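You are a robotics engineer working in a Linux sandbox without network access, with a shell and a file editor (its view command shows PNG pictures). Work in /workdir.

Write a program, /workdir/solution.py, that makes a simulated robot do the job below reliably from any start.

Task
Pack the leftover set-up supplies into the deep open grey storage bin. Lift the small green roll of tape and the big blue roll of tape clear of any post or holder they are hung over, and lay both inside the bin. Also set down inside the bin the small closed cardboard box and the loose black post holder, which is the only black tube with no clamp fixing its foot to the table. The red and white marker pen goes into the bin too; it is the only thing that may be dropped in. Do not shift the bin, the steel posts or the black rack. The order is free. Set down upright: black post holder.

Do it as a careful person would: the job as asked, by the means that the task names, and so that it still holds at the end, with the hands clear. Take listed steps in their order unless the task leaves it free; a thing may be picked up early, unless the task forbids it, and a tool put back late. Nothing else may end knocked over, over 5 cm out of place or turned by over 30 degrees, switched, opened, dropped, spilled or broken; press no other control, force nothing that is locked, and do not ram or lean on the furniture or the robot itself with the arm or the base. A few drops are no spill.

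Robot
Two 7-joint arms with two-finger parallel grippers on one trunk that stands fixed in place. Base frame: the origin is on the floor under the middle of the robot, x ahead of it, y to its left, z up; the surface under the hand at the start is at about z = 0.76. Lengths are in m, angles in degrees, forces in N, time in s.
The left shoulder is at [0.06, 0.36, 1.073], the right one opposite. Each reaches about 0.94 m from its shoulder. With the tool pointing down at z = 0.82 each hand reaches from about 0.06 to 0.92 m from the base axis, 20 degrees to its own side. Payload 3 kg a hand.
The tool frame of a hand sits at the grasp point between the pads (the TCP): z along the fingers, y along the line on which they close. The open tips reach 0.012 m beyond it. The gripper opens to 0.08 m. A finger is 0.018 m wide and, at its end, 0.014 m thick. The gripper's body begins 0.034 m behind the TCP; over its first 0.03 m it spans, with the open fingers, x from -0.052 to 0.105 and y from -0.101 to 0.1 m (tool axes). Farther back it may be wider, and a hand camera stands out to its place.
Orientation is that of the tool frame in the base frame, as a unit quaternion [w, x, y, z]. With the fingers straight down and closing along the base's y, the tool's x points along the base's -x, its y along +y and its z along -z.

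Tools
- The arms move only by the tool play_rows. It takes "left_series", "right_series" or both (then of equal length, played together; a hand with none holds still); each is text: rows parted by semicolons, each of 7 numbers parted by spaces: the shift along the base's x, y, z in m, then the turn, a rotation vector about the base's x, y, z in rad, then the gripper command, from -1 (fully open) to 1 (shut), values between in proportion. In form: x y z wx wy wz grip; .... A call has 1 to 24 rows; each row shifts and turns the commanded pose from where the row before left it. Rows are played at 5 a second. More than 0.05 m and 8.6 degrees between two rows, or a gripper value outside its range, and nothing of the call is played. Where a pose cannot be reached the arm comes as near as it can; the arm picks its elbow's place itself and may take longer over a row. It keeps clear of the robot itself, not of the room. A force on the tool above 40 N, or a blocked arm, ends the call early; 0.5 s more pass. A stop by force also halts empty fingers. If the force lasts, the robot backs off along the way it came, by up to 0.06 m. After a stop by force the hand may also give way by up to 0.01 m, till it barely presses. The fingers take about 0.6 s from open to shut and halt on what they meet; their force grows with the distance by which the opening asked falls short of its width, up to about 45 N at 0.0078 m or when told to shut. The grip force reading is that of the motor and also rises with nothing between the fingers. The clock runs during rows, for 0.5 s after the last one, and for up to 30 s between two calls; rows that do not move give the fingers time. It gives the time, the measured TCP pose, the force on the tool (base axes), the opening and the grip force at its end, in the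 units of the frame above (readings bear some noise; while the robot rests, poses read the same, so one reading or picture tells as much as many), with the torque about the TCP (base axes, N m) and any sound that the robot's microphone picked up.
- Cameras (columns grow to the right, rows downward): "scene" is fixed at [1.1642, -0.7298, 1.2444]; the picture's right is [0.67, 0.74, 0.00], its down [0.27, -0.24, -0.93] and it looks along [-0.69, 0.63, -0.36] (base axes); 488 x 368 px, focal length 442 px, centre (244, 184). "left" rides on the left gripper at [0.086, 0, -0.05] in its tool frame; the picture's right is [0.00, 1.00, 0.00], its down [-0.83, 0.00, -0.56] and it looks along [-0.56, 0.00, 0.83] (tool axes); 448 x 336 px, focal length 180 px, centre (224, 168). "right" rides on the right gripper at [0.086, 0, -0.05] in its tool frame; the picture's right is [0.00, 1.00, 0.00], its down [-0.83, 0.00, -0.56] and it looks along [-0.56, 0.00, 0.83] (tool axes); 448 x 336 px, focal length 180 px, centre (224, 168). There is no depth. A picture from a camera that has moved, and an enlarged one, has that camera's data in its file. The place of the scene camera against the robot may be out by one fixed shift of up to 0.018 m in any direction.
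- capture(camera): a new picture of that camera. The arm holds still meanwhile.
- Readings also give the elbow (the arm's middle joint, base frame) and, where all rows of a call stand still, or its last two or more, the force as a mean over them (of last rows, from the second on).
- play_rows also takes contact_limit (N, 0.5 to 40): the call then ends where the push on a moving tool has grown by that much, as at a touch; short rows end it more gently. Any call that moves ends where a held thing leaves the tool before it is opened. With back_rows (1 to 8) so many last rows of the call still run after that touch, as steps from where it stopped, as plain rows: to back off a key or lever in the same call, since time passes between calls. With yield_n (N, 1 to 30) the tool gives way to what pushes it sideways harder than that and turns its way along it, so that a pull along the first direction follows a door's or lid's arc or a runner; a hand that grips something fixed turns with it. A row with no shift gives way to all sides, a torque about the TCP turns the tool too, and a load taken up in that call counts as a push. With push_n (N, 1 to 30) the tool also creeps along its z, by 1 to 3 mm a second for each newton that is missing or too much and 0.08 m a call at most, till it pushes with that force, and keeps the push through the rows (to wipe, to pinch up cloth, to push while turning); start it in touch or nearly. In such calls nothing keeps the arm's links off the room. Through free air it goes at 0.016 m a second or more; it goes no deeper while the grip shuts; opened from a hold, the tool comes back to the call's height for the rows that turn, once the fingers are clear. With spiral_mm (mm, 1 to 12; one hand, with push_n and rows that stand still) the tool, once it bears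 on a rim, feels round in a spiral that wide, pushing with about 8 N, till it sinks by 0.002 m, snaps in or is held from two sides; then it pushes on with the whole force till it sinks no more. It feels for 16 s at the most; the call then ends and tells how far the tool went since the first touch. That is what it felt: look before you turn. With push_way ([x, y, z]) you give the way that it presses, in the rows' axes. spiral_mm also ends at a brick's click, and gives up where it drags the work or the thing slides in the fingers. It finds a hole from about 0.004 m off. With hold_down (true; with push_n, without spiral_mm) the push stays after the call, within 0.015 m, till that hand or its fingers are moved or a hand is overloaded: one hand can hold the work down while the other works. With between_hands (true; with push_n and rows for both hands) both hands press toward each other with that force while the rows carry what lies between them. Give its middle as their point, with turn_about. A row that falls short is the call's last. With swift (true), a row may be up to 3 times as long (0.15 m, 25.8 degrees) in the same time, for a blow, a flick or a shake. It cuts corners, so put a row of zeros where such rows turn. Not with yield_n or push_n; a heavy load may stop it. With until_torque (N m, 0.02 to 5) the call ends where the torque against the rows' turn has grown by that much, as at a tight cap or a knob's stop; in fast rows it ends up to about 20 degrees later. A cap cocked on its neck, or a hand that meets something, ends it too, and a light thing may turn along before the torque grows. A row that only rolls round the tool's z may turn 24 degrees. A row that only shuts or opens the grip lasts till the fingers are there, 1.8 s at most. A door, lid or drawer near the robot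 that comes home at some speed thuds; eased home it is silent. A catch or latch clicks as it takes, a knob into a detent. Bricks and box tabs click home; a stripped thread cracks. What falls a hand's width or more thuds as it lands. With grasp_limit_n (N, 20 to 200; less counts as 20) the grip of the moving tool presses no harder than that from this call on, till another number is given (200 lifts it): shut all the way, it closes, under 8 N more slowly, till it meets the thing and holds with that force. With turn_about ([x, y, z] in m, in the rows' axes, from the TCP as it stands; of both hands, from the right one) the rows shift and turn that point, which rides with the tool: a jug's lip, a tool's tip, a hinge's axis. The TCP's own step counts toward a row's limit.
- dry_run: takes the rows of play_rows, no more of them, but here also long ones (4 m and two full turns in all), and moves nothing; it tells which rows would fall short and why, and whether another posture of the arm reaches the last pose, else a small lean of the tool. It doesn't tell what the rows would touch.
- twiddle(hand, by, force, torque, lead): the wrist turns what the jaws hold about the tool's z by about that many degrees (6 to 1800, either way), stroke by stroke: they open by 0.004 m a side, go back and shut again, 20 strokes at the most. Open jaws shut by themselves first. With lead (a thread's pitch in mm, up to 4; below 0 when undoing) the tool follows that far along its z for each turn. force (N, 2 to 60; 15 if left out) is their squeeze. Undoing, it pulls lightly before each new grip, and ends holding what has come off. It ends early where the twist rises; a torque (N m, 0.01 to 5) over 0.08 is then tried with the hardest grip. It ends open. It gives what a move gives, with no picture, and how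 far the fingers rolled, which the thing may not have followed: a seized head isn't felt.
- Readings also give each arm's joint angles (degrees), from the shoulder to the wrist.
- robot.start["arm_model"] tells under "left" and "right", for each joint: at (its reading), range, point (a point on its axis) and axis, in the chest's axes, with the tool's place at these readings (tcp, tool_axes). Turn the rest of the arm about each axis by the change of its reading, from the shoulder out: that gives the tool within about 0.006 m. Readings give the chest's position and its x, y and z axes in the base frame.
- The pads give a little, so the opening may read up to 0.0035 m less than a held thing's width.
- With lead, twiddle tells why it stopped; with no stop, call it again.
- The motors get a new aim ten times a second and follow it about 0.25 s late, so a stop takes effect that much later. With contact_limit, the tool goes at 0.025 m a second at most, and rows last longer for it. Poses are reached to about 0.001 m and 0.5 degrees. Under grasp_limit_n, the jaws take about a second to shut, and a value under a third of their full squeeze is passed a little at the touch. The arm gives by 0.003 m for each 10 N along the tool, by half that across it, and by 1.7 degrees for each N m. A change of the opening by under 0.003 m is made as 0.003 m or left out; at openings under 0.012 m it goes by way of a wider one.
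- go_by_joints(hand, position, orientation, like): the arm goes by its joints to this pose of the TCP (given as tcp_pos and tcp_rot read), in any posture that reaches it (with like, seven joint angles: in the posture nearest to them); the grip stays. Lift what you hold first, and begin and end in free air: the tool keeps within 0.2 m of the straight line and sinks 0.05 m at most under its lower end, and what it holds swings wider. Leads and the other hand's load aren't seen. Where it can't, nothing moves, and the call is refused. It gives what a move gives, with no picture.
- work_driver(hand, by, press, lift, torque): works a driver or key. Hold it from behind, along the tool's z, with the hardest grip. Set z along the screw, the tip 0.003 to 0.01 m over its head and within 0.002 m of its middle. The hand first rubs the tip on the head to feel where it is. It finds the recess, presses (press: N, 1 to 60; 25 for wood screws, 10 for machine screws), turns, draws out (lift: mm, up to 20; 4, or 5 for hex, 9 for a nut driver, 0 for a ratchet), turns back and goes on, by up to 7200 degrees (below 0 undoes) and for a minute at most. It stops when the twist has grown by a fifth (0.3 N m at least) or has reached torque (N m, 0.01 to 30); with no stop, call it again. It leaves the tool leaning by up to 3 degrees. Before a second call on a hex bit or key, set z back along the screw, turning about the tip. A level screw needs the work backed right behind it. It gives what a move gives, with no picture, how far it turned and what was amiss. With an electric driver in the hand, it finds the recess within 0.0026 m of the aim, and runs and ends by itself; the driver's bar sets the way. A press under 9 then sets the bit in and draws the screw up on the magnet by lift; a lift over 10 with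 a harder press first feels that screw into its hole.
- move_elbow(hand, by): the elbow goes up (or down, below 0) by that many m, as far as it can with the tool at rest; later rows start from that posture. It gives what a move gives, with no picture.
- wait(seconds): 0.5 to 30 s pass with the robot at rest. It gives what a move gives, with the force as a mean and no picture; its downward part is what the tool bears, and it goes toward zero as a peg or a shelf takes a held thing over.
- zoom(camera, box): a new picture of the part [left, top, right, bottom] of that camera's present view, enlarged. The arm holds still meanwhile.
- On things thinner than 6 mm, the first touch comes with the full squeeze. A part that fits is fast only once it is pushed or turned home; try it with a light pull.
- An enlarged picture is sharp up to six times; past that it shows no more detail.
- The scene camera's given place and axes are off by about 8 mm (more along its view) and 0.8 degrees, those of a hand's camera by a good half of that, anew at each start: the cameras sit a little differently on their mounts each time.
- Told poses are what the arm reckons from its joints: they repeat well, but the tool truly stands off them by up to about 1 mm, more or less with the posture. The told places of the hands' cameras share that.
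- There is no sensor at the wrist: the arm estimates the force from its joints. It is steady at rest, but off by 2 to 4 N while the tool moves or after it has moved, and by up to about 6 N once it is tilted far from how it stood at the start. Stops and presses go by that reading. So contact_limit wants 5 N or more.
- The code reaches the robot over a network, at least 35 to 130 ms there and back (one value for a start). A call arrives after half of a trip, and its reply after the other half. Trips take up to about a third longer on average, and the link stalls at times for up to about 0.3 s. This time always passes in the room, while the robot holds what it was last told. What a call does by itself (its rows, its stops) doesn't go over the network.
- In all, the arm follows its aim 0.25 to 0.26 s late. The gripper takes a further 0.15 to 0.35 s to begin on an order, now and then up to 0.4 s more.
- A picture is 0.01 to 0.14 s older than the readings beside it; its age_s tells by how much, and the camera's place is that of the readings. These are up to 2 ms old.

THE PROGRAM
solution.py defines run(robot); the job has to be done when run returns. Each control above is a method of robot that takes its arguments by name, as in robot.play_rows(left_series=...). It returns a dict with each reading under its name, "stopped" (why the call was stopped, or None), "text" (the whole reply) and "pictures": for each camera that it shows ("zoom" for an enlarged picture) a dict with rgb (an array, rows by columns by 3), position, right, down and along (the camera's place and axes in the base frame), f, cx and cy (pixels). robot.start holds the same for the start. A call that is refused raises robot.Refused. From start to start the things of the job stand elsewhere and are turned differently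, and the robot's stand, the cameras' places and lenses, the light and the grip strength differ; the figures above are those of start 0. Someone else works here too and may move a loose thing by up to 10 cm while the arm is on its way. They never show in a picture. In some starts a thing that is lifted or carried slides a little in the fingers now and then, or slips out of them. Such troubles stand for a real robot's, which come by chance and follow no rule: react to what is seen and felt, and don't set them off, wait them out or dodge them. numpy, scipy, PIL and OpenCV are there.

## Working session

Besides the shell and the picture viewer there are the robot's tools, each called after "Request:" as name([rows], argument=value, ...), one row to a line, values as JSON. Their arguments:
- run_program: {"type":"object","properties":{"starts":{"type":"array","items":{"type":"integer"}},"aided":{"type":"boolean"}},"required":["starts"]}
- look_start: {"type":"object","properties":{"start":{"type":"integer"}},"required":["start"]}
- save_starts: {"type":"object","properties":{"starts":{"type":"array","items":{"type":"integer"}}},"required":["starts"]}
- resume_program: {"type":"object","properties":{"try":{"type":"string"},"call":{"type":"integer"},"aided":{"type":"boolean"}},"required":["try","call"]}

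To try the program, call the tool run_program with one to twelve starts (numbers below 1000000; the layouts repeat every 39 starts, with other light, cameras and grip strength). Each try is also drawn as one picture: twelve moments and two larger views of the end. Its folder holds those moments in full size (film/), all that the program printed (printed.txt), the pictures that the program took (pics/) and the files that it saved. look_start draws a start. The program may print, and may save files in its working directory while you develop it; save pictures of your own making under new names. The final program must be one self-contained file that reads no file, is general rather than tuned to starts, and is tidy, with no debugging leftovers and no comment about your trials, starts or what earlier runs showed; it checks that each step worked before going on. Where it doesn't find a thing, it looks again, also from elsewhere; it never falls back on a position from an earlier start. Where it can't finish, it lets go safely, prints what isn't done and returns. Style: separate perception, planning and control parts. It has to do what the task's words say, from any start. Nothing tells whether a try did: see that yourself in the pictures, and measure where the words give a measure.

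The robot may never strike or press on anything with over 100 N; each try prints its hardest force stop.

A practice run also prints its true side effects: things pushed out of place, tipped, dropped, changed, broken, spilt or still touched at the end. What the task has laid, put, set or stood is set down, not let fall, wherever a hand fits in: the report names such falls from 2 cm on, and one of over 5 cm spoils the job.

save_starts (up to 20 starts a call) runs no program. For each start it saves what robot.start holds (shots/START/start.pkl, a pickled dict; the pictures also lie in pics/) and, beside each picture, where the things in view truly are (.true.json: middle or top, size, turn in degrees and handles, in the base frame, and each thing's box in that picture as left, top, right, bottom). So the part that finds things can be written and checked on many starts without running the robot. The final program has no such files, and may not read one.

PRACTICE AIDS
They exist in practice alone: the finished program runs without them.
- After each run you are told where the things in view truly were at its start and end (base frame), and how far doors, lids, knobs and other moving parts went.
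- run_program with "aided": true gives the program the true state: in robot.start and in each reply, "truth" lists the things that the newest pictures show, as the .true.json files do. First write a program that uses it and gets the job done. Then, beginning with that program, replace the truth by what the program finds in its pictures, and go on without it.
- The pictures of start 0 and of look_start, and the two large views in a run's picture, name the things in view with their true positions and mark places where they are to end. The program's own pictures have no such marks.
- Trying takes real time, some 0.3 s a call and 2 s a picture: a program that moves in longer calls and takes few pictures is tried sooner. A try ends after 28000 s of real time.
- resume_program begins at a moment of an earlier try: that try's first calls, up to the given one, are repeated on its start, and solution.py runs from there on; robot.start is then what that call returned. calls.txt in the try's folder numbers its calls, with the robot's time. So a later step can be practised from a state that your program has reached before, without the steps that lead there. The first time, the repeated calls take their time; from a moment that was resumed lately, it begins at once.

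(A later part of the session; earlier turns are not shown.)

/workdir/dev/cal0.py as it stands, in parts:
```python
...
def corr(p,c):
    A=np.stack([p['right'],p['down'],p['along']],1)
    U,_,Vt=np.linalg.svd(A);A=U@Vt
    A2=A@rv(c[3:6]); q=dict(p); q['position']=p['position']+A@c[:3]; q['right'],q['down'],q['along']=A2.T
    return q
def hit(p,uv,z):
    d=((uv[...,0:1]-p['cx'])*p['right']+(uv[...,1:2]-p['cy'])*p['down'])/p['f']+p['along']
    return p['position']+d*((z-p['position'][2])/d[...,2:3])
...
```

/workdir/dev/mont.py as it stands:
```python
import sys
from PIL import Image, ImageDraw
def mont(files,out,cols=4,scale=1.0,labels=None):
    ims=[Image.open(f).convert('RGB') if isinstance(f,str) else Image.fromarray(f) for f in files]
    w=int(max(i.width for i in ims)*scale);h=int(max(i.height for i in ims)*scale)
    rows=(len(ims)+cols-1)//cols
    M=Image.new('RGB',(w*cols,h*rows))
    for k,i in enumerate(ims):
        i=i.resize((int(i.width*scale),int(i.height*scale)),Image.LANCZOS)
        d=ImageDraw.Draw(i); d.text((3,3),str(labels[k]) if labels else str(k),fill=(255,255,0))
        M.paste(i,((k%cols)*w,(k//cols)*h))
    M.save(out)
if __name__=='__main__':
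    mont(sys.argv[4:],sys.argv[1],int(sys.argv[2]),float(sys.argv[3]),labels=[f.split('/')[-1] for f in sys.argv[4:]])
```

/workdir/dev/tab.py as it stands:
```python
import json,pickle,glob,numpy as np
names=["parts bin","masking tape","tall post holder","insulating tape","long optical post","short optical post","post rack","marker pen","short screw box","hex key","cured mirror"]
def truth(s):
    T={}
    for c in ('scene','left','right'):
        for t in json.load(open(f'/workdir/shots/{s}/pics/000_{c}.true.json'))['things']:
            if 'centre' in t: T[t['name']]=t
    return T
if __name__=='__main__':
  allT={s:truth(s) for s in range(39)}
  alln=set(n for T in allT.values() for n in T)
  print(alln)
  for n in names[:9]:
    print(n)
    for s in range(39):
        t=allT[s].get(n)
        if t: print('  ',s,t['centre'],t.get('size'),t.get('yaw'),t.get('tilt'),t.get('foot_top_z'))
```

View /workdir/dev/v/a.png

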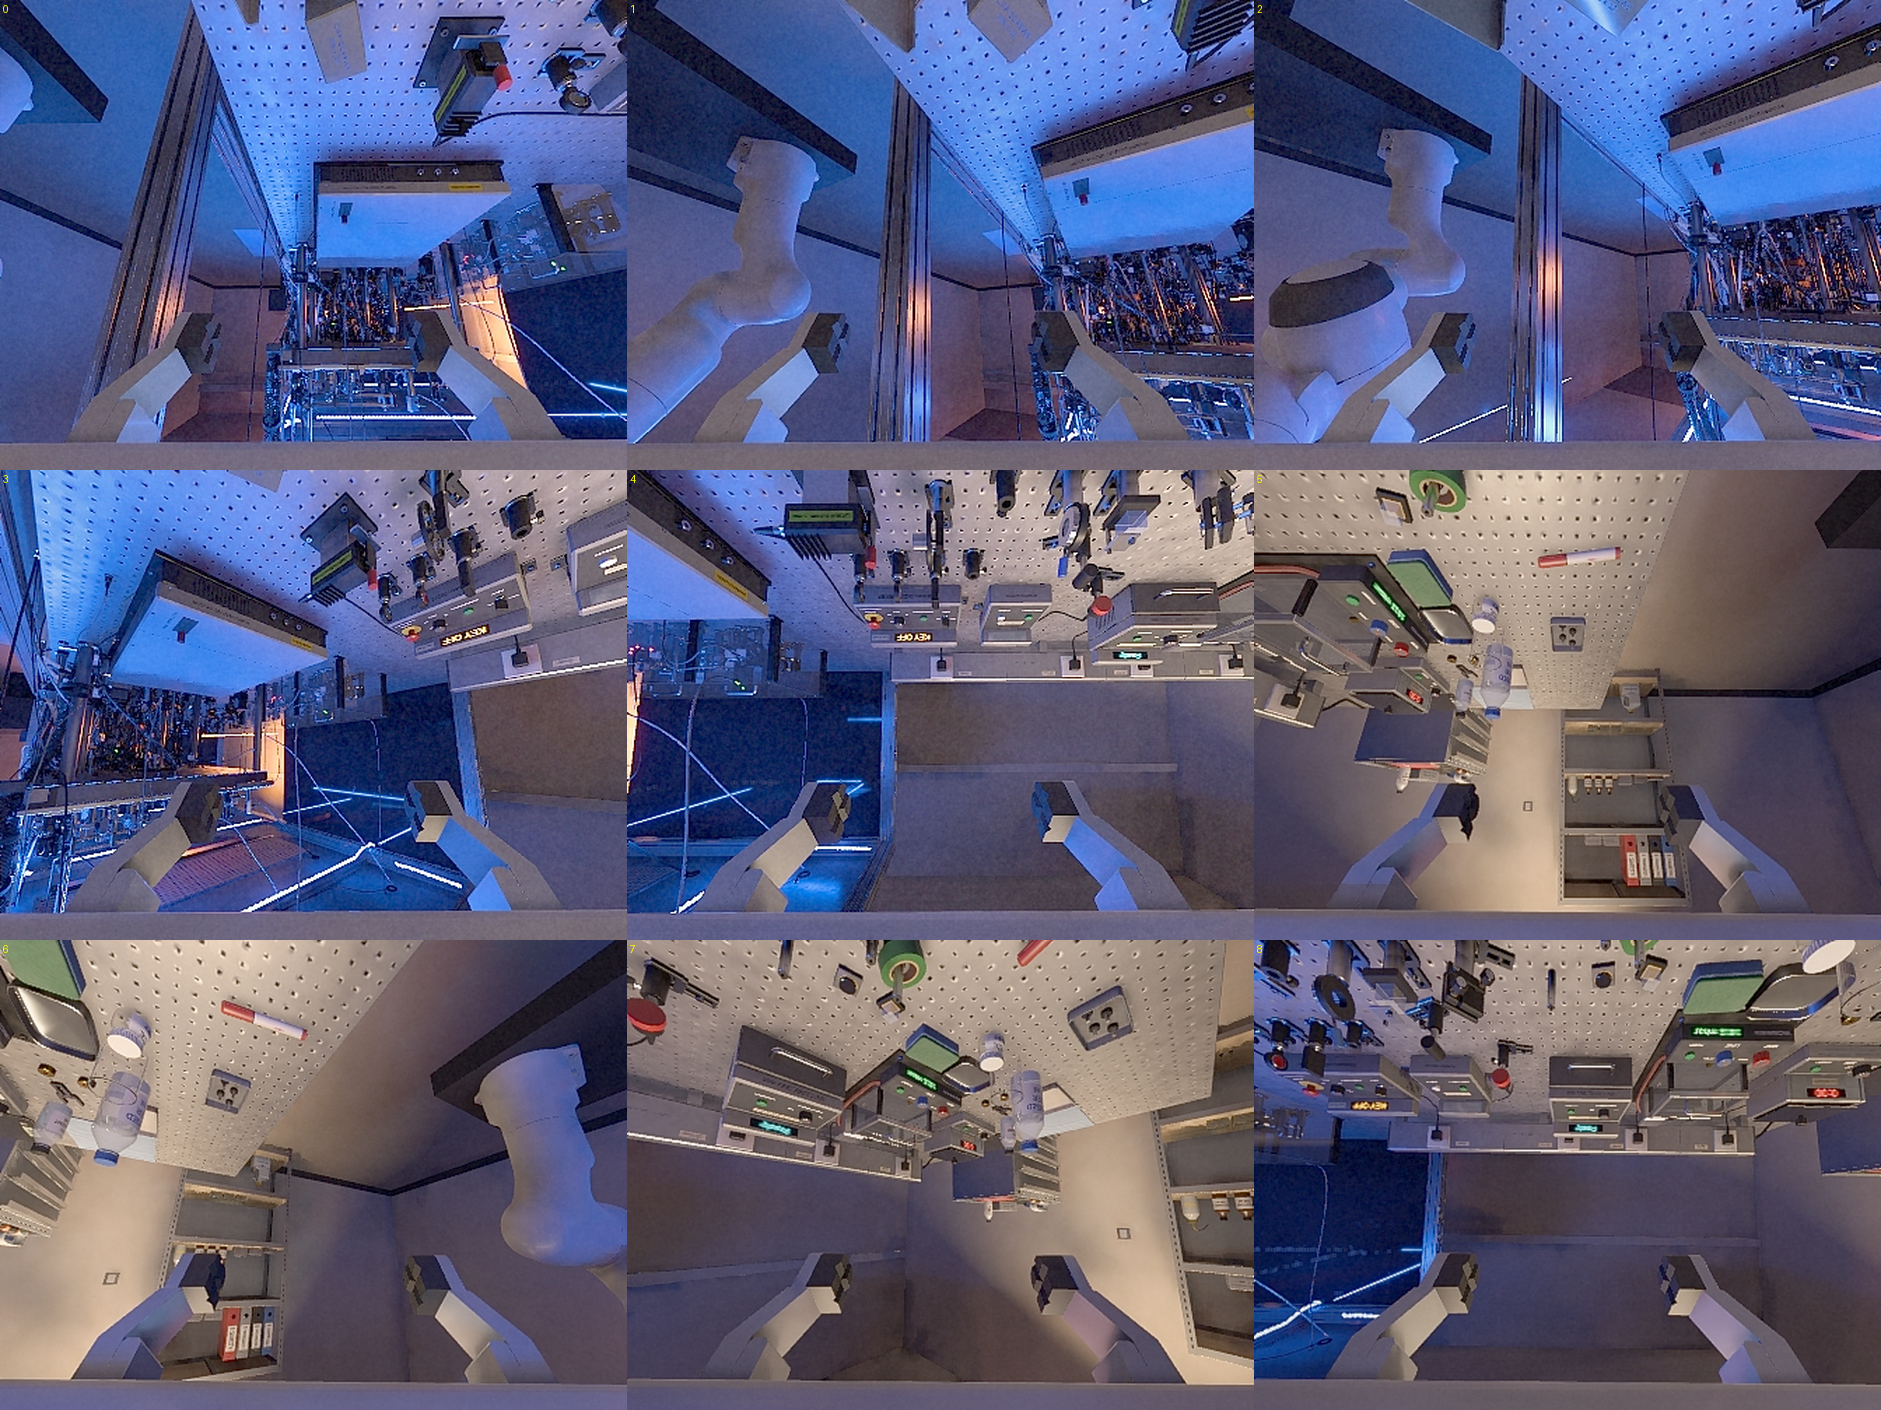

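```bash
cd /workdir/dev; python - <<'E'
from cal0 import *
L=pickle.load(open('../runs/007_start10/log.pkl','rb'))
cl,cr=pickle.load(open('cal10.pkl','rb'))
def ray(p,u,v):
    d=((u-p['cx'])*p['right']+(v-p['cy'])*p['down'])/p['f']+p['along']; return p['position'],d
obs={'L':[(0,140,200),(1,884-627,250),(2,1513-1254,250)],'R':[(0,197,200),(1,928-627,250),(2,1562-1254,250)]}
for k,o in obs.items():
    for i,u,v in o:
        c,d=ray(corr(L[i],cr),u/1.4,v/1.4)
        print(k,i,[np.round(c+d*(y-c[1])/d[1],3) for y in (-0.5,-0.55,-0.6,-0.65)])
for n,i,u,v in (('foot',0,212,40),('foot',1,928-627,118),('foot',2,1562-1254,122),('edge',0,200,5),('edge',0,270,235),('edge',1,850-627,10),('laser',0,315,163),('laser',0,502,160),('edge5',5,1680-1254,5),('edge5',5,1610-1254,690-470),('tray',5,1568-1254,633-470),('bottle',5,1497-1254,650-470),('pill',5,1485-1254,605-470),('case',5,1420-1254,570-470)):
    print(n,np.round(hit(corr(L[i],cr if i<5 else cl),np.array([u,v])/1.4,0.76),3))
from tab import truth
for s in range(39):
    T=truth(s); m=np.array(T['masking tape']['centre'][:2]); 
    f=lambda n:(np.round(np.array(T[n]['centre'][:2])-m,3).tolist(),T[n]['yaw']) if n in T else None
    print(s,m,'bin',f('parts bin'),'box',f('short screw box'),'pen',f('marker pen'))
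E
```

```text
L 0 [array([ 0.281, -0.5  ,  0.918]), array([ 0.242, -0.55 ,  0.891]), array([ 0.203, -0.6  ,  0.863]), array([ 0.164, -0.65 ,  0.835])]
L 1 [array([ 0.282, -0.5  ,  0.976]), array([ 0.234, -0.55 ,  0.954]), array([ 0.187, -0.6  ,  0.933]), array([ 0.139, -0.65 ,  0.912])]
L 2 [array([ 0.268, -0.5  ,  1.026]), array([ 0.208, -0.55 ,  1.012]), array([ 0.149, -0.6  ,  0.999]), array([ 0.09 , -0.65 ,  0.985])]
R 0 [array([ 0.386, -0.5  ,  0.919]), array([ 0.36 , -0.55 ,  0.892]), array([ 0.334, -0.6  ,  0.864]), array([ 0.307, -0.65 ,  0.837])]
R 1 [array([ 0.397, -0.5  ,  0.995]), array([ 0.364, -0.55 ,  0.976]), array([ 0.331, -0.6  ,  0.957]), array([ 0.298, -0.65 ,  0.938])]
R 2 [array([ 0.415, -0.5  ,  1.042]), array([ 0.375, -0.55 ,  1.031]), array([ 0.335, -0.6  ,  1.02 ]), array([ 0.295, -0.65 ,  1.008])]
foot [ 0.459 -0.326  0.76 ]
foot [ 0.448 -0.417  0.76 ]
foot [ 0.424 -0.49   0.76 ]
edge [ 0.459 -0.285  0.76 ]
edge [ 0.41  -1.101  0.76 ]
edge [ 0.458 -0.22   0.76 ]
laser [ 0.604 -0.608  0.76 ]
laser [ 1.057 -0.602  0.76 ]
edge5 [0.461 0.384 0.76 ]
edge5 [0.442 1.045 0.76 ]
tray [0.6   0.706 0.76 ]
bottle [0.793 0.783 0.76 ]
pill [0.775 0.613 0.76 ]
case [0.865 0.528 0.76 ]
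0 [0.57  0.033] bin ([-0.046, -0.25], 83.0) box ([0.103, -0.547], -178.0) pen ([0.048, 0.236], 62.0)
1 [0.52  0.083] bin ([-0.038, -0.25], -162.0) box ([-0.094, -0.548], 137.0) pen ([0.021, 0.273], -95.0)
2 [0.67  0.133] bin ([-0.046, -0.213], 28.0) box ([0.059, -0.48], 152.0) pen ([-0.114, 0.156], 77.0)
3 [0.57  0.033] bin ([-0.065, -0.286], 75.0) box ([-0.083, -0.437], -174.0) pen ([0.046, 0.369], -88.0)
4 [0.72  0.083] bin ([-0.074, -0.246], -10.0) box ([-0.013, -0.447], 70.0) pen ([0.121, 0.34], 149.0)
5 [0.62  0.133] bin ([-0.011, -0.276], -175.0) box ([-0.05, -0.525], -169.0) pen ([-0.047, 0.178], -76.0)
6 [0.62  0.133] bin ([-0.055, -0.215], -88.0) box ([-0.097, -0.548], -129.0) pen ([0.041, 0.133], 47.0)
7 [0.57  0.183] bin ([-0.063, -0.226], -112.0) box ([-0.032, -0.541], -90.0) pen ([-0.135, 0.4], 53.0)
8 [0.57  0.133] bin ([-0.067, -0.285], -77.0) box ([0.035, -0.592], 6.0) pen ([-0.138, 0.28], -107.0)
9 [0.62  0.133] bin ([-0.099, -0.197], -7.0) box ([0.018, -0.553], -88.0) pen ([-0.078, 0.248], -148.0)
10 [0.62  0.183] bin ([-0.042, -0.29], 17.0) box ([0.014, -0.492], -70.0) pen ([-0.036, 0.309], 8.0)
11 [0.67  0.083] bin ([-0.068, -0.21], 109.0) box ([-0.081, -0.427], 11.0) pen ([-0.1, 0.341], -106.0)
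12 [0.67  0.133] bin ([-0.024, -0.261], -173.0) box ([0.08, -0.578], 133.0) pen ([-0.03, 0.324], 69.0)
13 [0.67  0.133] bin ([-0.058, -0.26], -153.0) box ([-0.131, -0.525], 16.0) pen ([-0.017, 0.33], 105.0)
14 [0.72  0.033] bin ([-0.052, -0.191], 79.0) box ([-0.108, -0.428], 149.0) pen ([0.043, 0.207], 103.0)
15 [0.57  0.033] bin ([-0.099, -0.2], 175.0) box ([-0.092, -0.579], -79.0) pen ([-0.093, 0.351], 70.0)
16 [0.67  0.233] bin ([-0.075, -0.267], 103.0) box ([-0.146, -0.441], -87.0) pen ([-0.08, 0.161], 177.0)
17 [0.62  0.133] bin ([-0.072, -0.323], 152.0) box ([0.028, -0.517], 173.0) pen ([0.03, 0.381], 81.0)
18 [0.67  0.083] bin ([-0.076, -0.22], 106.0) box ([-0.144, -0.545], 98.0) pen ([-0.153, 0.256], 81.0)
19 [0.62  0.033] bin ([-0.067, -0.153], 90.0) box ([0.015, -0.496], 159.0) pen ([-0.103, 0.152], -13.0)
20 [0.57  0.233] bin ([-0.067, -0.225], 89.0) box ([-0.002, -0.58], -144.0) pen ([-0.11, 0.101], 105.0)
21 [0.57  0.033] bin ([-0.078, -0.265], -89.0) box ([-0.051, -0.466], -17.0) pen ([-0.027, 0.227], -24.0)
22 [0.72  0.133] bin ([-0.077, -0.318], 177.0) box ([-0.081, -0.536], -104.0) pen ([0.022, 0.224], 175.0)
23 [0.67  0.083] bin ([-0.075, -0.216], 89.0) box ([-0.121, -0.413], -74.0) pen ([-0.144, 0.311], -89.0)
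24 [0.72  0.083] bin ([-0.064, -0.231], -137.0) box ([0.091, -0.515], -43.0) pen ([-0.003, 0.305], -162.0)
25 [0.52  0.233] bin ([-0.061, -0.236], 125.0) box ([0.096, -0.466], -84.0) pen ([0.046, 0.226], -74.0)
26 [0.67  0.133] bin ([-0.07, -0.243], -174.0) box ([-0.123, -0.465], -152.0) pen ([-0.113, 0.338], -72.0)
27 [0.57  0.033] bin ([-0.067, -0.209], -7.0) box ([-0.129, -0.528], 26.0) pen ([0.015, 0.334], -144.0)
28 [0.67  0.233] bin ([-0.084, -0.282], -168.0) box ([0.03, -0.513], 111.0) pen ([-0.06, 0.181], -84.0)
29 [0.72  0.183] bin ([-0.054, -0.16], -84.0) box ([-0.119, -0.406], -12.0) pen ([0.04, 0.355], 10.0)
30 [0.62  0.133] bin ([-0.026, -0.296], -15.0) box ([0.002, -0.544], 101.0) pen ([-0.028, 0.224], -113.0)
31 [0.67  0.033] bin ([-0.095, -0.273], -167.0) box ([0.076, -0.592], -21.0) pen ([0.073, 0.361], -13.0)
32 [0.62  0.083] bin ([-0.067, -0.2], -106.0) box ([0.059, -0.442], 102.0) pen ([-0.079, 0.15], 103.0)
33 [0.57  0.233] bin ([-0.065, -0.258], 31.0) box ([-0.113, -0.561], -24.0) pen ([-0.088, 0.261], 169.0)
34 [0.67  0.083] bin ([-0.072, -0.26], -166.0) box ([-0.092, -0.472], -26.0) pen ([-0.121, 0.162], 119.0)
35 [0.62  0.133] bin ([-0.072, -0.217], 109.0) box ([-0.115, -0.418], 102.0) pen ([0.049, 0.156], 79.0)
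36 [0.52  0.133] bin ([-0.051, -0.176], -91.0) box ([0.04, -0.41], -28.0) pen ([0.064, 0.38], 95.0)
37 [0.62  0.133] bin ([-0.014, -0.297], 9.0) box ([-0.043, -0.551], 125.0) pen ([-0.136, 0.399], -61.0)
38 [0.52  0.183] bin ([-0.063, -0.205], -120.0) box ([0.046, -0.533], -164.0) pen ([0.022, 0.183], -10.0)
```

```bash
cd /workdir
P=runs/006_start10/pics; python dev/mont.py dev/v/a.png 4 1.05 $P/005_left.png $P/013_left.png $P/018_left.png $P/025_left.png $P/030_left.png $P/038_left.png $P/041_left.png $P/048_left.png $P/053_left.png $P/061_left.png $P/064_left.png $P/071_left.png $P/102_right.png $P/109_right.png $P/113_right.png $P/119_right.png; python - <<'E'
import pickle,numpy as np
st=pickle.load(open('/workdir/shots/10/start.pkl','rb'))
print(st.keys())
for h in ('left','right'):
    print(st['arm_model'][h])
E
```

```text
dict_keys(['stopped', 'text', 'time_s', 'left_tcp_pos', 'left_tcp_rot', 'left_force', 'left_ft_torque', 'left_finger_gap', 'left_gripper_force', 'left_joint angles', 'left_elbow', 'right_tcp_pos', 'right_tcp_rot', 'right_force', 'right_ft_torque', 'right_finger_gap', 'right_gripper_force', 'right_joint angles', 'right_elbow', 'chest position', 'chest axes', 'pictures', 'arm_model'])
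{'at': [8.68, -22.91, 7.9, 127.87, 3.21, 74.87, 15.13], 'range': [[-164.0, 164.0], [-99.0, 99.0], [-164.0, 164.0], [6.0, 174.0], [-164.0, 164.0], [-33.0, 179.0], [-209.0, 119.0]], 'point': [[0.06, 0.36, 0.0], [0.06, 0.36, 0.0], [-0.0616, 0.3786, 0.2911], [0.0111, 0.356, 0.3229], [0.3885, 0.2492, 0.3021], [0.3885, 0.2492, 0.3021], [0.4734, 0.2261, 0.1951]], 'axis': [[0.0, 0.0, -1.0], [0.151, 0.9885, 0.0], [0.3848, -0.0588, -0.9211], [0.2747, 0.96, 0.0535], [-0.9318, 0.2521, 0.2611], [0.261, 0.9653, -0.0006], [0.0002, 0.0006, 1.0]], 'slides': [False, False, False, False, False, False, False], 'tcp': [0.4734, 0.2261, 0.0951], 'tool_axes': [[-1.0, 0.0, 0.0002], [0.0, 1.0, -0.0006], [-0.0002, -0.0006, -1.0]]}
{'at': [14.51, -0.73, 7.65, 115.0, 0.1, 65.73, 22.15], 'range': [[-164.0, 164.0], [-99.0, 99.0], [-164.0, 164.0], [6.0, 174.0], [-164.0, 164.0], [-33.0, 179.0], [-209.0, 119.0]], 'point': [[0.06, -0.36, 0.0], [0.06, -0.36, 0.0], [0.0561, -0.361, 0.316], [0.1325, -0.3299, 0.317], [0.4882, -0.1852, 0.2344], [0.4882, -0.1852, 0.2344], [0.5697, -0.1521, 0.1274]], 'axis': [[0.0, 0.0, 1.0], [-0.2506, 0.9681, 0.0], [-0.0124, -0.0032, 0.9999], [-0.3772, 0.9261, -0.0017], [0.8446, 0.3432, -0.411], [-0.3765, 0.9264, -0.0001], [0.0, 0.0, -1.0]], 'slides': [False, False, False, False, False, False, False], 'tcp': [0.5697, -0.1521, 0.0274], 'tool_axes': [[-1.0, 0.0005, 0.0], [0.0005, 1.0, 0.0], [0.0, 0.0, -1.0]]}
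```

View /workdir/dev/v/a.png

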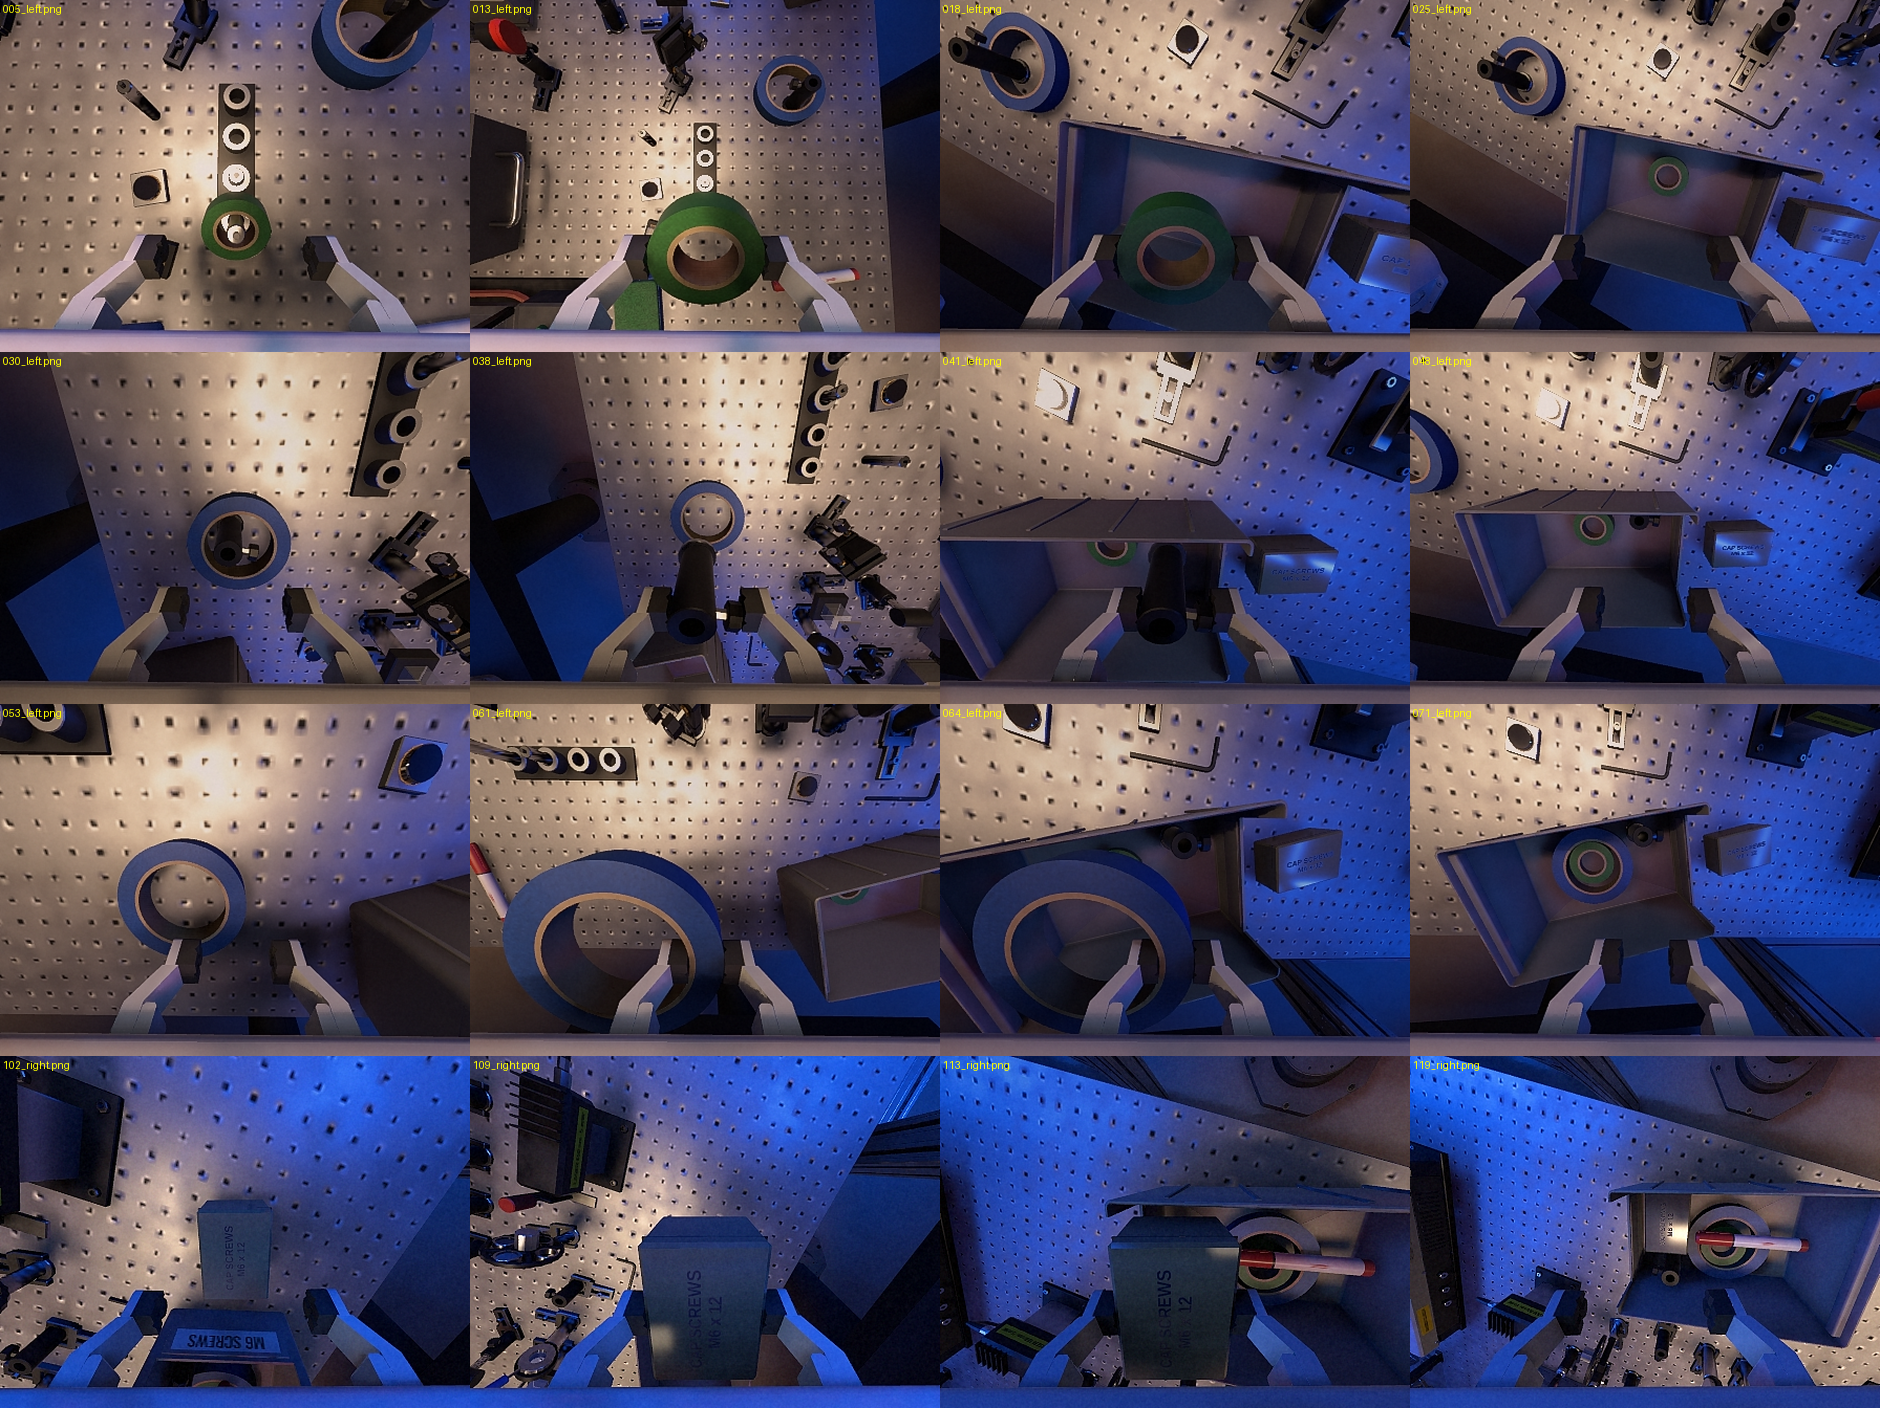

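```bash
cd /workdir; df -h . | tail -1; du -sh runs shots; mkdir -p dev/src; cat > dev/src/a_geo.py <<'E'
"""Packs two rolls of tape, a post holder, a box and a marker pen into a storage bin.

Parts: geometry and models, perception, planning, control.
Poses are 4x4 matrices in the base frame, with heights counted from the table top.
Lengths are in metres and angles in degrees.
"""
from dataclasses import dataclass, field
from functools import cached_property

import cv2
import numpy as np
from scipy import ndimage
from scipy.optimize import least_squares
from scipy.spatial.transform import Rotation

TABLE = np.array([0.0, 0.0, 0.76])
UP = np.array([0.0, 0.0, 1.0])
SIDE = {"left": 1, "right": -1}


# ======================================================================================
# Geometry
# ======================================================================================

def frame(position=(0, 0, 0), rotation=np.eye(3)):
    """Pose, or stack of poses, from positions and rotation matrices."""
    position = np.asarray(position, float)
    pose = np.zeros(np.broadcast_shapes(position.shape[:-1], rotation.shape[:-2]) + (4, 4))
    pose[..., :3, :3], pose[..., :3, 3], pose[..., 3, 3] = rotation, position, 1
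    return pose


def vec(*parts):
    return np.stack(np.broadcast_arrays(*parts), -1).astype(float)


def grid(*axes):
    """Every combination of the given values, one flat array for each axis."""
    return [a.ravel() for a in np.meshgrid(*axes, indexing="ij")]


def turned(yaw=0, about_x=0, about_y=0):
    return Rotation.from_euler("ZXY", vec(yaw, about_x, about_y), degrees=True).as_matrix()


def aim(yaw, tilt=0, roll=0):
    """Tool rotation: fingers down, tilt raising the camera, roll raising the +y finger."""
    return turned(yaw, roll, np.add(tilt, 180))


def angles_of(pose):
    """Yaw, tilt and roll of a tool pose, as aim() takes them."""
    yaw, roll, tilt = Rotation.from_matrix(pose[..., :3, :3]).as_euler("ZXY", degrees=True).T
    return vec(yaw, wrap(tilt - 180), roll)


def carry(pose, points):
    """Points given in a pose's own axes, in the axes that the pose is given in."""
    return points @ np.swapaxes(pose[..., :3, :3], -1, -2) + pose[..., None, :3, 3]


def shifted(pose, by):
    return frame(pose[..., :3, 3] + by, pose[..., :3, :3])


def inverse(pose):
    return np.linalg.inv(pose)


def wrap(value, period=360):
    return (value + period / 2) % period - period / 2


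def norm(vectors):
    return np.linalg.norm(vectors, axis=-1)


def unit(vectors):
    return vectors / (norm(vectors)[..., None] + 1e-12)


def slant(axis):
    """Angle between an axis and the vertical."""
    return np.degrees(np.arccos(np.clip(np.abs(axis[..., 2]), 0, 1)))


def heading(axis):
    return np.degrees(np.arctan2(axis[..., 1], axis[..., 0]))


E
cat > dev/src/kin.py <<'E'
class Kinematics:
    """One arm with its elbow up: tells how near a tool pose brings it to its limits."""

    def __init__(self, start, hand):
        model = start["arm_model"][hand]
        points, axes = np.array(model["point"]), np.array(model["axis"])
        self.side = SIDE[hand]
        self.shoulder = points[1] + start["chest position"] - TABLE
        self.upper, self.fore = norm(points[3] - points[1]), norm(points[5] - points[3])
        self.crook = np.arccos(abs(axes[4] @ unit(points[5] - points[3])))
        to_tool = np.array(model["tcp"]) - points[5]
        self.length = abs(to_tool @ axes[6])
        self.offset = np.sqrt(to_tool @ to_tool - self.length ** 2)
        self.roll_middle = np.mean(model["range"][6])
        self.roll_range = np.ptp(model["range"][6]) / 2

    def posture(self, poses):
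        """Reach to spare, wrist bend and the last joint's angle from the middle of its range."""
        x, y, z, position = np.moveaxis(poses[..., :3, :], -1, 0)
        flange = position - self.length * z - self.shoulder
        forearm = unit(flange * (1, 1, 0))
        for _ in range(6):
            outward = unit(forearm - np.sum(forearm * z, -1)[..., None] * z)
            wrist = flange - self.offset * outward
            span = norm(wrist)
            cosine = (span ** 2 + self.fore ** 2 - self.upper ** 2) / (2 * span * self.fore)
            rise = np.arcsin(wrist[..., 2] / span) - np.arccos(np.clip(cosine, -1, 1)) - self.crook
            forearm = np.cos(rise)[..., None] * unit(wrist * (1, 1, 0)) + np.sin(rise)[..., None] * UP
        bend = np.degrees(np.arccos(np.clip(np.sum(forearm * z, -1), -1, 1)))
        roll = -self.side * heading(vec(-np.sum(outward * x, -1), np.sum(outward * y, -1)))
        return self.upper + self.fore - span, bend, wrap(roll - self.roll_middle)

    def bearing(self, pose):
        return heading(pose[..., :3, 3] - self.shoulder)
E
cd dev; cat src/a_geo.py src/kin.py > /tmp/k.py; cat >> /tmp/k.py <<'E'
import pickle
st=pickle.load(open('/workdir/shots/10/start.pkl','rb'))
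K=Kinematics(st,'left'); print(vars(K))
def W(u,v,z): return turned(17)@[u,v,z]+[.578,-.107,0]
for p,a,q in (((.76,.389,.032),(90,38,0),[-11,54,0,80,43,62,54]),(W(.015,.014,.044),(17-170,22,-10),[27,51,23,86,-50,60,-80]),((.6165,.2,.062),(-90,12,0),[3,30,15,116,-29,42,-50]),((.62,.136,.0235),(-180,15,0),[2,36,16,119,-52,17,-117]),((.584,.492,.014),(8,0,0),[-13,30,-1,127,0,22,-6]),(W(.048,-.065,.065),(17-180,12,0),[27,60,26,67,-40,55,-100])):
    s,b,r=K.posture(frame(p,aim(*a))); print(round(s,3),round(b),round(r+K.roll_middle),q)
E
python /tmp/k.py
```

```text
/dev/vda        252G  1.5G   80G   2% /
57M	runs
85M	shots
{'side': 1, 'shoulder': array([0.06  , 0.3601, 0.3131]), 'upper': np.float64(0.32660621549505153), 'fore': np.float64(0.3927717403276361), 'crook': np.float64(0.21153852285042746), 'length': np.float64(0.20699687999999997), 'offset': np.float64(0.08799381609105039), 'roll_middle': np.float64(-45.0), 'roll_range': np.float64(164.0)}
0.074 62 54 [-11, 54, 0, 80, 43, 62, 54]
0.099 51 -89 [27, 51, 23, 86, -50, 60, -80]
0.211 39 -57 [3, 30, 15, 116, -29, 42, -50]
0.231 11 -132 [2, 36, 16, 119, -52, 17, -117]
0.258 22 -6 [-13, 30, -1, 127, 0, 22, -6]
0.048 49 -111 [27, 60, 26, 67, -40, 55, -100]
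```

```bash
cd /workdir/dev; cat > src/s_survey.py <<'E'
def swing(kinematics, start, goal):
    count = 40
    first, last = angles_of(start), angles_of(goal)
    rolls = kinematics.posture(np.stack([start, goal]))[2]
    expected = kinematics.side * (rolls[1] - rolls[0]) + kinematics.bearing(goal) - kinematics.bearing(start)
    last[0] = first[0] + expected + wrap(last[0] - first[0] - expected)
    count = int(max(norm(goal[:3, 3] - start[:3, 3]) / 0.03, np.abs(last - first).sum() / 7)) + 2
    path = frame(np.linspace(start[:3, 3], goal[:3, 3], count), aim(*np.linspace(first, last, count).T))
    return path

class Arm:
    def __init__(self, robot, hand):
        self.robot, self.hand, self.reading, self.jaws = robot, hand, robot.start, -1.0
        self.kinematics = Kinematics(robot.start, hand)
    @property
    def pose(self):
        rotation = Rotation.from_quat(np.roll(self.reading[self.hand + "_tcp_rot"], -1)).as_matrix()
        return frame(self.reading[self.hand + "_tcp_pos"] - TABLE, rotation)
    def follow(self, path, **options):
        turns = Rotation.from_matrix(path[1:, :3, :3] @ np.swapaxes(path[:-1, :3, :3], 1, 2)).as_rotvec()
        rows = np.c_[np.diff(path[:, :3, 3], axis=0), turns, np.full(len(turns), self.jaws)]
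        for first in range(0, len(rows), 24):
            text = ";".join(" ".join(f"{v:.6f}" for v in row) for row in rows[first:first + 24])
            self.reading = self.robot.play_rows(**{self.hand + "_series": text}, **options)
            if self.reading["stopped"]:
                print('STOP', self.reading["stopped"][:100]); return False
        return True
    def travel(self, goal):
        self.follow(swing(self.kinematics, self.pose, goal))
        if norm(self.pose[:3,3]-goal[:3,3])>0.004: print(self.hand,'err',self.pose[:3,3]-goal[:3,3])

SURVEY = {"left": [(0.48, 0.24, 0, 10), (0.50, 0.04, 0, 28), (0.66, 0.06, -90, 25), (0.68, 0.28, -160, 25), (0.64, 0.46, -90, 12), (0.48, 0.48, -10, 28)],
          "right": [(0.48, -0.10, 0, 10), (0.66, -0.08, 80, 25), (0.70, -0.33, 160, 20), (0.60, -0.33, 90, 32), (0.50, -0.30, 10, 28)]}
def run(robot):
    import pickle
    arms = {h: Arm(robot, h) for h in SIDE}
    park = lambda h: arms[h].travel(frame((0.36, 0.3 * SIDE[h], 0.66), aim(0)))
    log = [(h, robot.start['pictures'][h], 0.08, arms[h].pose) for h in SIDE]; T = {}
    park('right')
    for h in SIDE:
        for x, y, yaw, tilt in SURVEY[h]:
            arms[h].travel(frame((x, y, 0.28), aim(yaw, tilt)))
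            r = robot.capture(camera=h)
            log.append((h, r['pictures'][h], 0.08, arms[h].pose))
            T.update({t['name']: t for t in r['truth'] if 'centre' in t})
        park(h)
    pickle.dump((log, T), open('log.pkl', 'wb'))
E
cat src/a_geo.py src/kin.py src/s_survey.py > ../solution.py
```

```text
(no output)
```

Request:
run_program(starts=[16,20], aided=true)

```text
start 16: the program ran to its end; ended at 43 s after 25 calls; force stops 0; side effects: none; picture: runs/008_start16/film.png
truly, at the start (base frame, m): masking tape middle [0.67, 0.233, 0.772], turned -90.0 degrees; parts bin top [0.595, -0.034, 0.764], turned 103.0 degrees; short screw box middle [0.524, -0.208, 0.785], turned -87.0 degrees; insulating tape middle [0.81, 0.435, 0.784], turned -90.0 degrees; tall post holder middle [0.665, 0.25, 0.795], turned -90.0 degrees; marker pen middle [0.59, 0.394, 0.769], turned 177.0 degrees; parts bin middle [0.595, -0.034, 0.822], turned 103.0 degrees; beam shutter middle [0.86, -0.242, 0.865], slid to 0.0 (shut 0.0, open 0.025); hex key middle [0.785, -0.09, 0.762], turned -90.0 degrees; waveplate lever middle [0.864, 0.022, 0.854], turned to -0.0 degrees (shut 0.0, open 46.0); filter wheel middle [0.884, -0.168, 0.845], turned to 0.0 degrees (shut 0.0, open 270.0); cured mirror middle [0.783, 0.05, 0.768], turned -98.0 degrees
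truly, at the end (base frame, m): masking tape middle [0.67, 0.233, 0.772], turned -90.0 degrees; parts bin top [0.595, -0.034, 0.764], turned 103.0 degrees; short screw box middle [0.524, -0.208, 0.785], turned -87.0 degrees; insulating tape middle [0.81, 0.435, 0.784], turned -90.0 degrees; tall post holder middle [0.665, 0.25, 0.795], turned -90.0 degrees; marker pen middle [0.59, 0.394, 0.769], turned 177.0 degrees; parts bin middle [0.595, -0.034, 0.822], turned 103.0 degrees
truly, parts that move: beam shutter slides from 0 (shut) to 25 (open) mm: 0 at the start, 0 to 0 on the way, 0 at the end; waveplate lever turns from 0 (shut) to 46 (open) degrees: -0 at the start, -0 to -0 on the way, -0 at the end; filter wheel turns from 0 (shut) to 270 (open) degrees: 0 at the start, 0 to 0 on the way, 0 at the end; upper mirror knob turns from 0 (shut) to 120 (open) degrees: 0 at the start, 0 to 0 on the way, 0 at the end; lower mirror knob turns from 0 (shut) to 120 (open) degrees: 0 at the start, 0 to 0 on the way, 0 at the end; pump laser shutter slides from 0 (shut) to 40 (open) mm: 40 at the start, 40 to 40 on the way, 40 at the end

start 20: the program ran to its end; ended at 37 s after 25 calls; force stops 0; side effects: none; picture: runs/008_start20/film.png
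truly, at the start (base frame, m): masking tape middle [0.57, 0.233, 0.772], turned -90.0 degrees; parts bin top [0.503, 0.008, 0.764], turned 89.0 degrees; short screw box middle [0.568, -0.347, 0.785], turned -144.0 degrees; insulating tape middle [0.71, 0.435, 0.784], turned -90.0 degrees; tall post holder middle [0.566, 0.25, 0.795], turned -90.0 degrees; marker pen middle [0.46, 0.334, 0.769], turned 105.0 degrees; parts bin middle [0.503, 0.008, 0.822], turned 89.0 degrees; upper mirror knob middle [0.717, 0.218, 0.862], turned to 0.0 degrees (shut 0.0, open 120.0); lower mirror knob middle [0.741, 0.242, 0.828], turned to 0.0 degrees (shut 0.0, open 120.0); beam shutter middle [0.76, -0.242, 0.865], slid to 0.0 (shut 0.0, open 0.025); long optical post middle [0.71, 0.429, 0.803], turned -90.0 degrees; short optical post middle [0.71, 0.39, 0.791], turned -90.0 degrees; filter wheel middle [0.784, -0.168, 0.845], turned to 0.0 degrees (shut 0.0, open 270.0); post rack middle [0.71, 0.37, 0.773], turned -90.0 degrees; waveplate lever middle [0.764, 0.021, 0.854], turned to -0.0 degrees (shut 0.0, open 46.0); hex key middle [0.685, -0.09, 0.762], turned -90.0 degrees
truly, at the end (base frame, m): masking tape middle [0.57, 0.233, 0.772], turned -90.0 degrees; parts bin top [0.503, 0.008, 0.764], turned 89.0 degrees; short screw box middle [0.568, -0.347, 0.785], turned -144.0 degrees; insulating tape middle [0.71, 0.435, 0.784], turned -90.0 degrees; tall post holder middle [0.566, 0.25, 0.795], turned -90.0 degrees; marker pen middle [0.46, 0.334, 0.769], turned 105.0 degrees; parts bin middle [0.503, 0.008, 0.822], turned 89.0 degrees; beam shutter middle [0.76, -0.242, 0.865], slid to 0.0 (shut 0.0, open 0.025); filter wheel middle [0.784, -0.168, 0.845],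 turned to 0.0 degrees (shut 0.0, open 270.0); hex key middle [0.685, -0.09, 0.762], turned -90.0 degrees; waveplate lever middle [0.764, 0.021, 0.854], turned to -0.0 degrees (shut 0.0, open 46.0); red filter on its post middle [0.92, -0.235, 0.822], turned 0.0 degrees; grey filter on its post middle [0.92, -0.31, 0.822], turned 0.0 degrees; beam block on its post middle [0.92, -0.16, 0.825], turned 0.0 degrees; cured mirror middle [0.683, 0.05, 0.768], turned -98.0 degrees
truly, parts that move: upper mirror knob turns from 0 (shut) to 120 (open) degrees: 0 at the start, 0 to 0 on the way, 0 at the end; lower mirror knob turns from 0 (shut) to 120 (open) degrees: 0 at the start, 0 to 0 on the way, 0 at the end; beam shutter slides from 0 (shut) to 25 (open) mm: 0 at the start, 0 to 0 on the way, 0 at the end; filter wheel turns from 0 (shut) to 270 (open) degrees: 0 at the start, 0 to 0 on the way, 0 at the end; waveplate lever turns from 0 (shut) to 46 (open) degrees: -0 at the start, -0 to -0 on the way, -0 at the end
STOP stopped in row 9 (right hand): the arm was blocked; the commanded pose is now the measured one
right err [-0.0203  0.1184 -0.0025]
STOP stopped in row 2 (right hand): the arm was blocked; the commanded pose is now the measured one
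right err [ 0.0778  0.1182 -0.0028]
STOP stopped in row 9 (right hand): the arm was blocked; the commanded pose is now the measured one
right err [ 0.099   0.0515 -0.0036]
STOP stopped in row 2 (right hand): the arm was blocked (forearm on something outside); the commanded pos
right err [ 0.2361  0.0529 -0.3802]
```

```bash
cd /workdir; cat runs/008_start20/calls.txt | cut -c1-150 | tail -14; python dev/mont.py dev/v/a.png 3 1.1 runs/008_start20/film/0[6-9]* runs/008_start20/film/1*
```

```text
12 19.5 s play_rows
13 19.6 s capture
14 23.3 s play_rows
15 26.9 s play_rows
16 26.9 s capture
17 30.3 s play_rows
18 30.4 s capture
19 32.7 s play_rows
20 32.8 s capture
21 33.6 s play_rows
22 33.7 s capture
23 36.0 s play_rows
24 36.1 s capture
25 37.0 s play_rows
```

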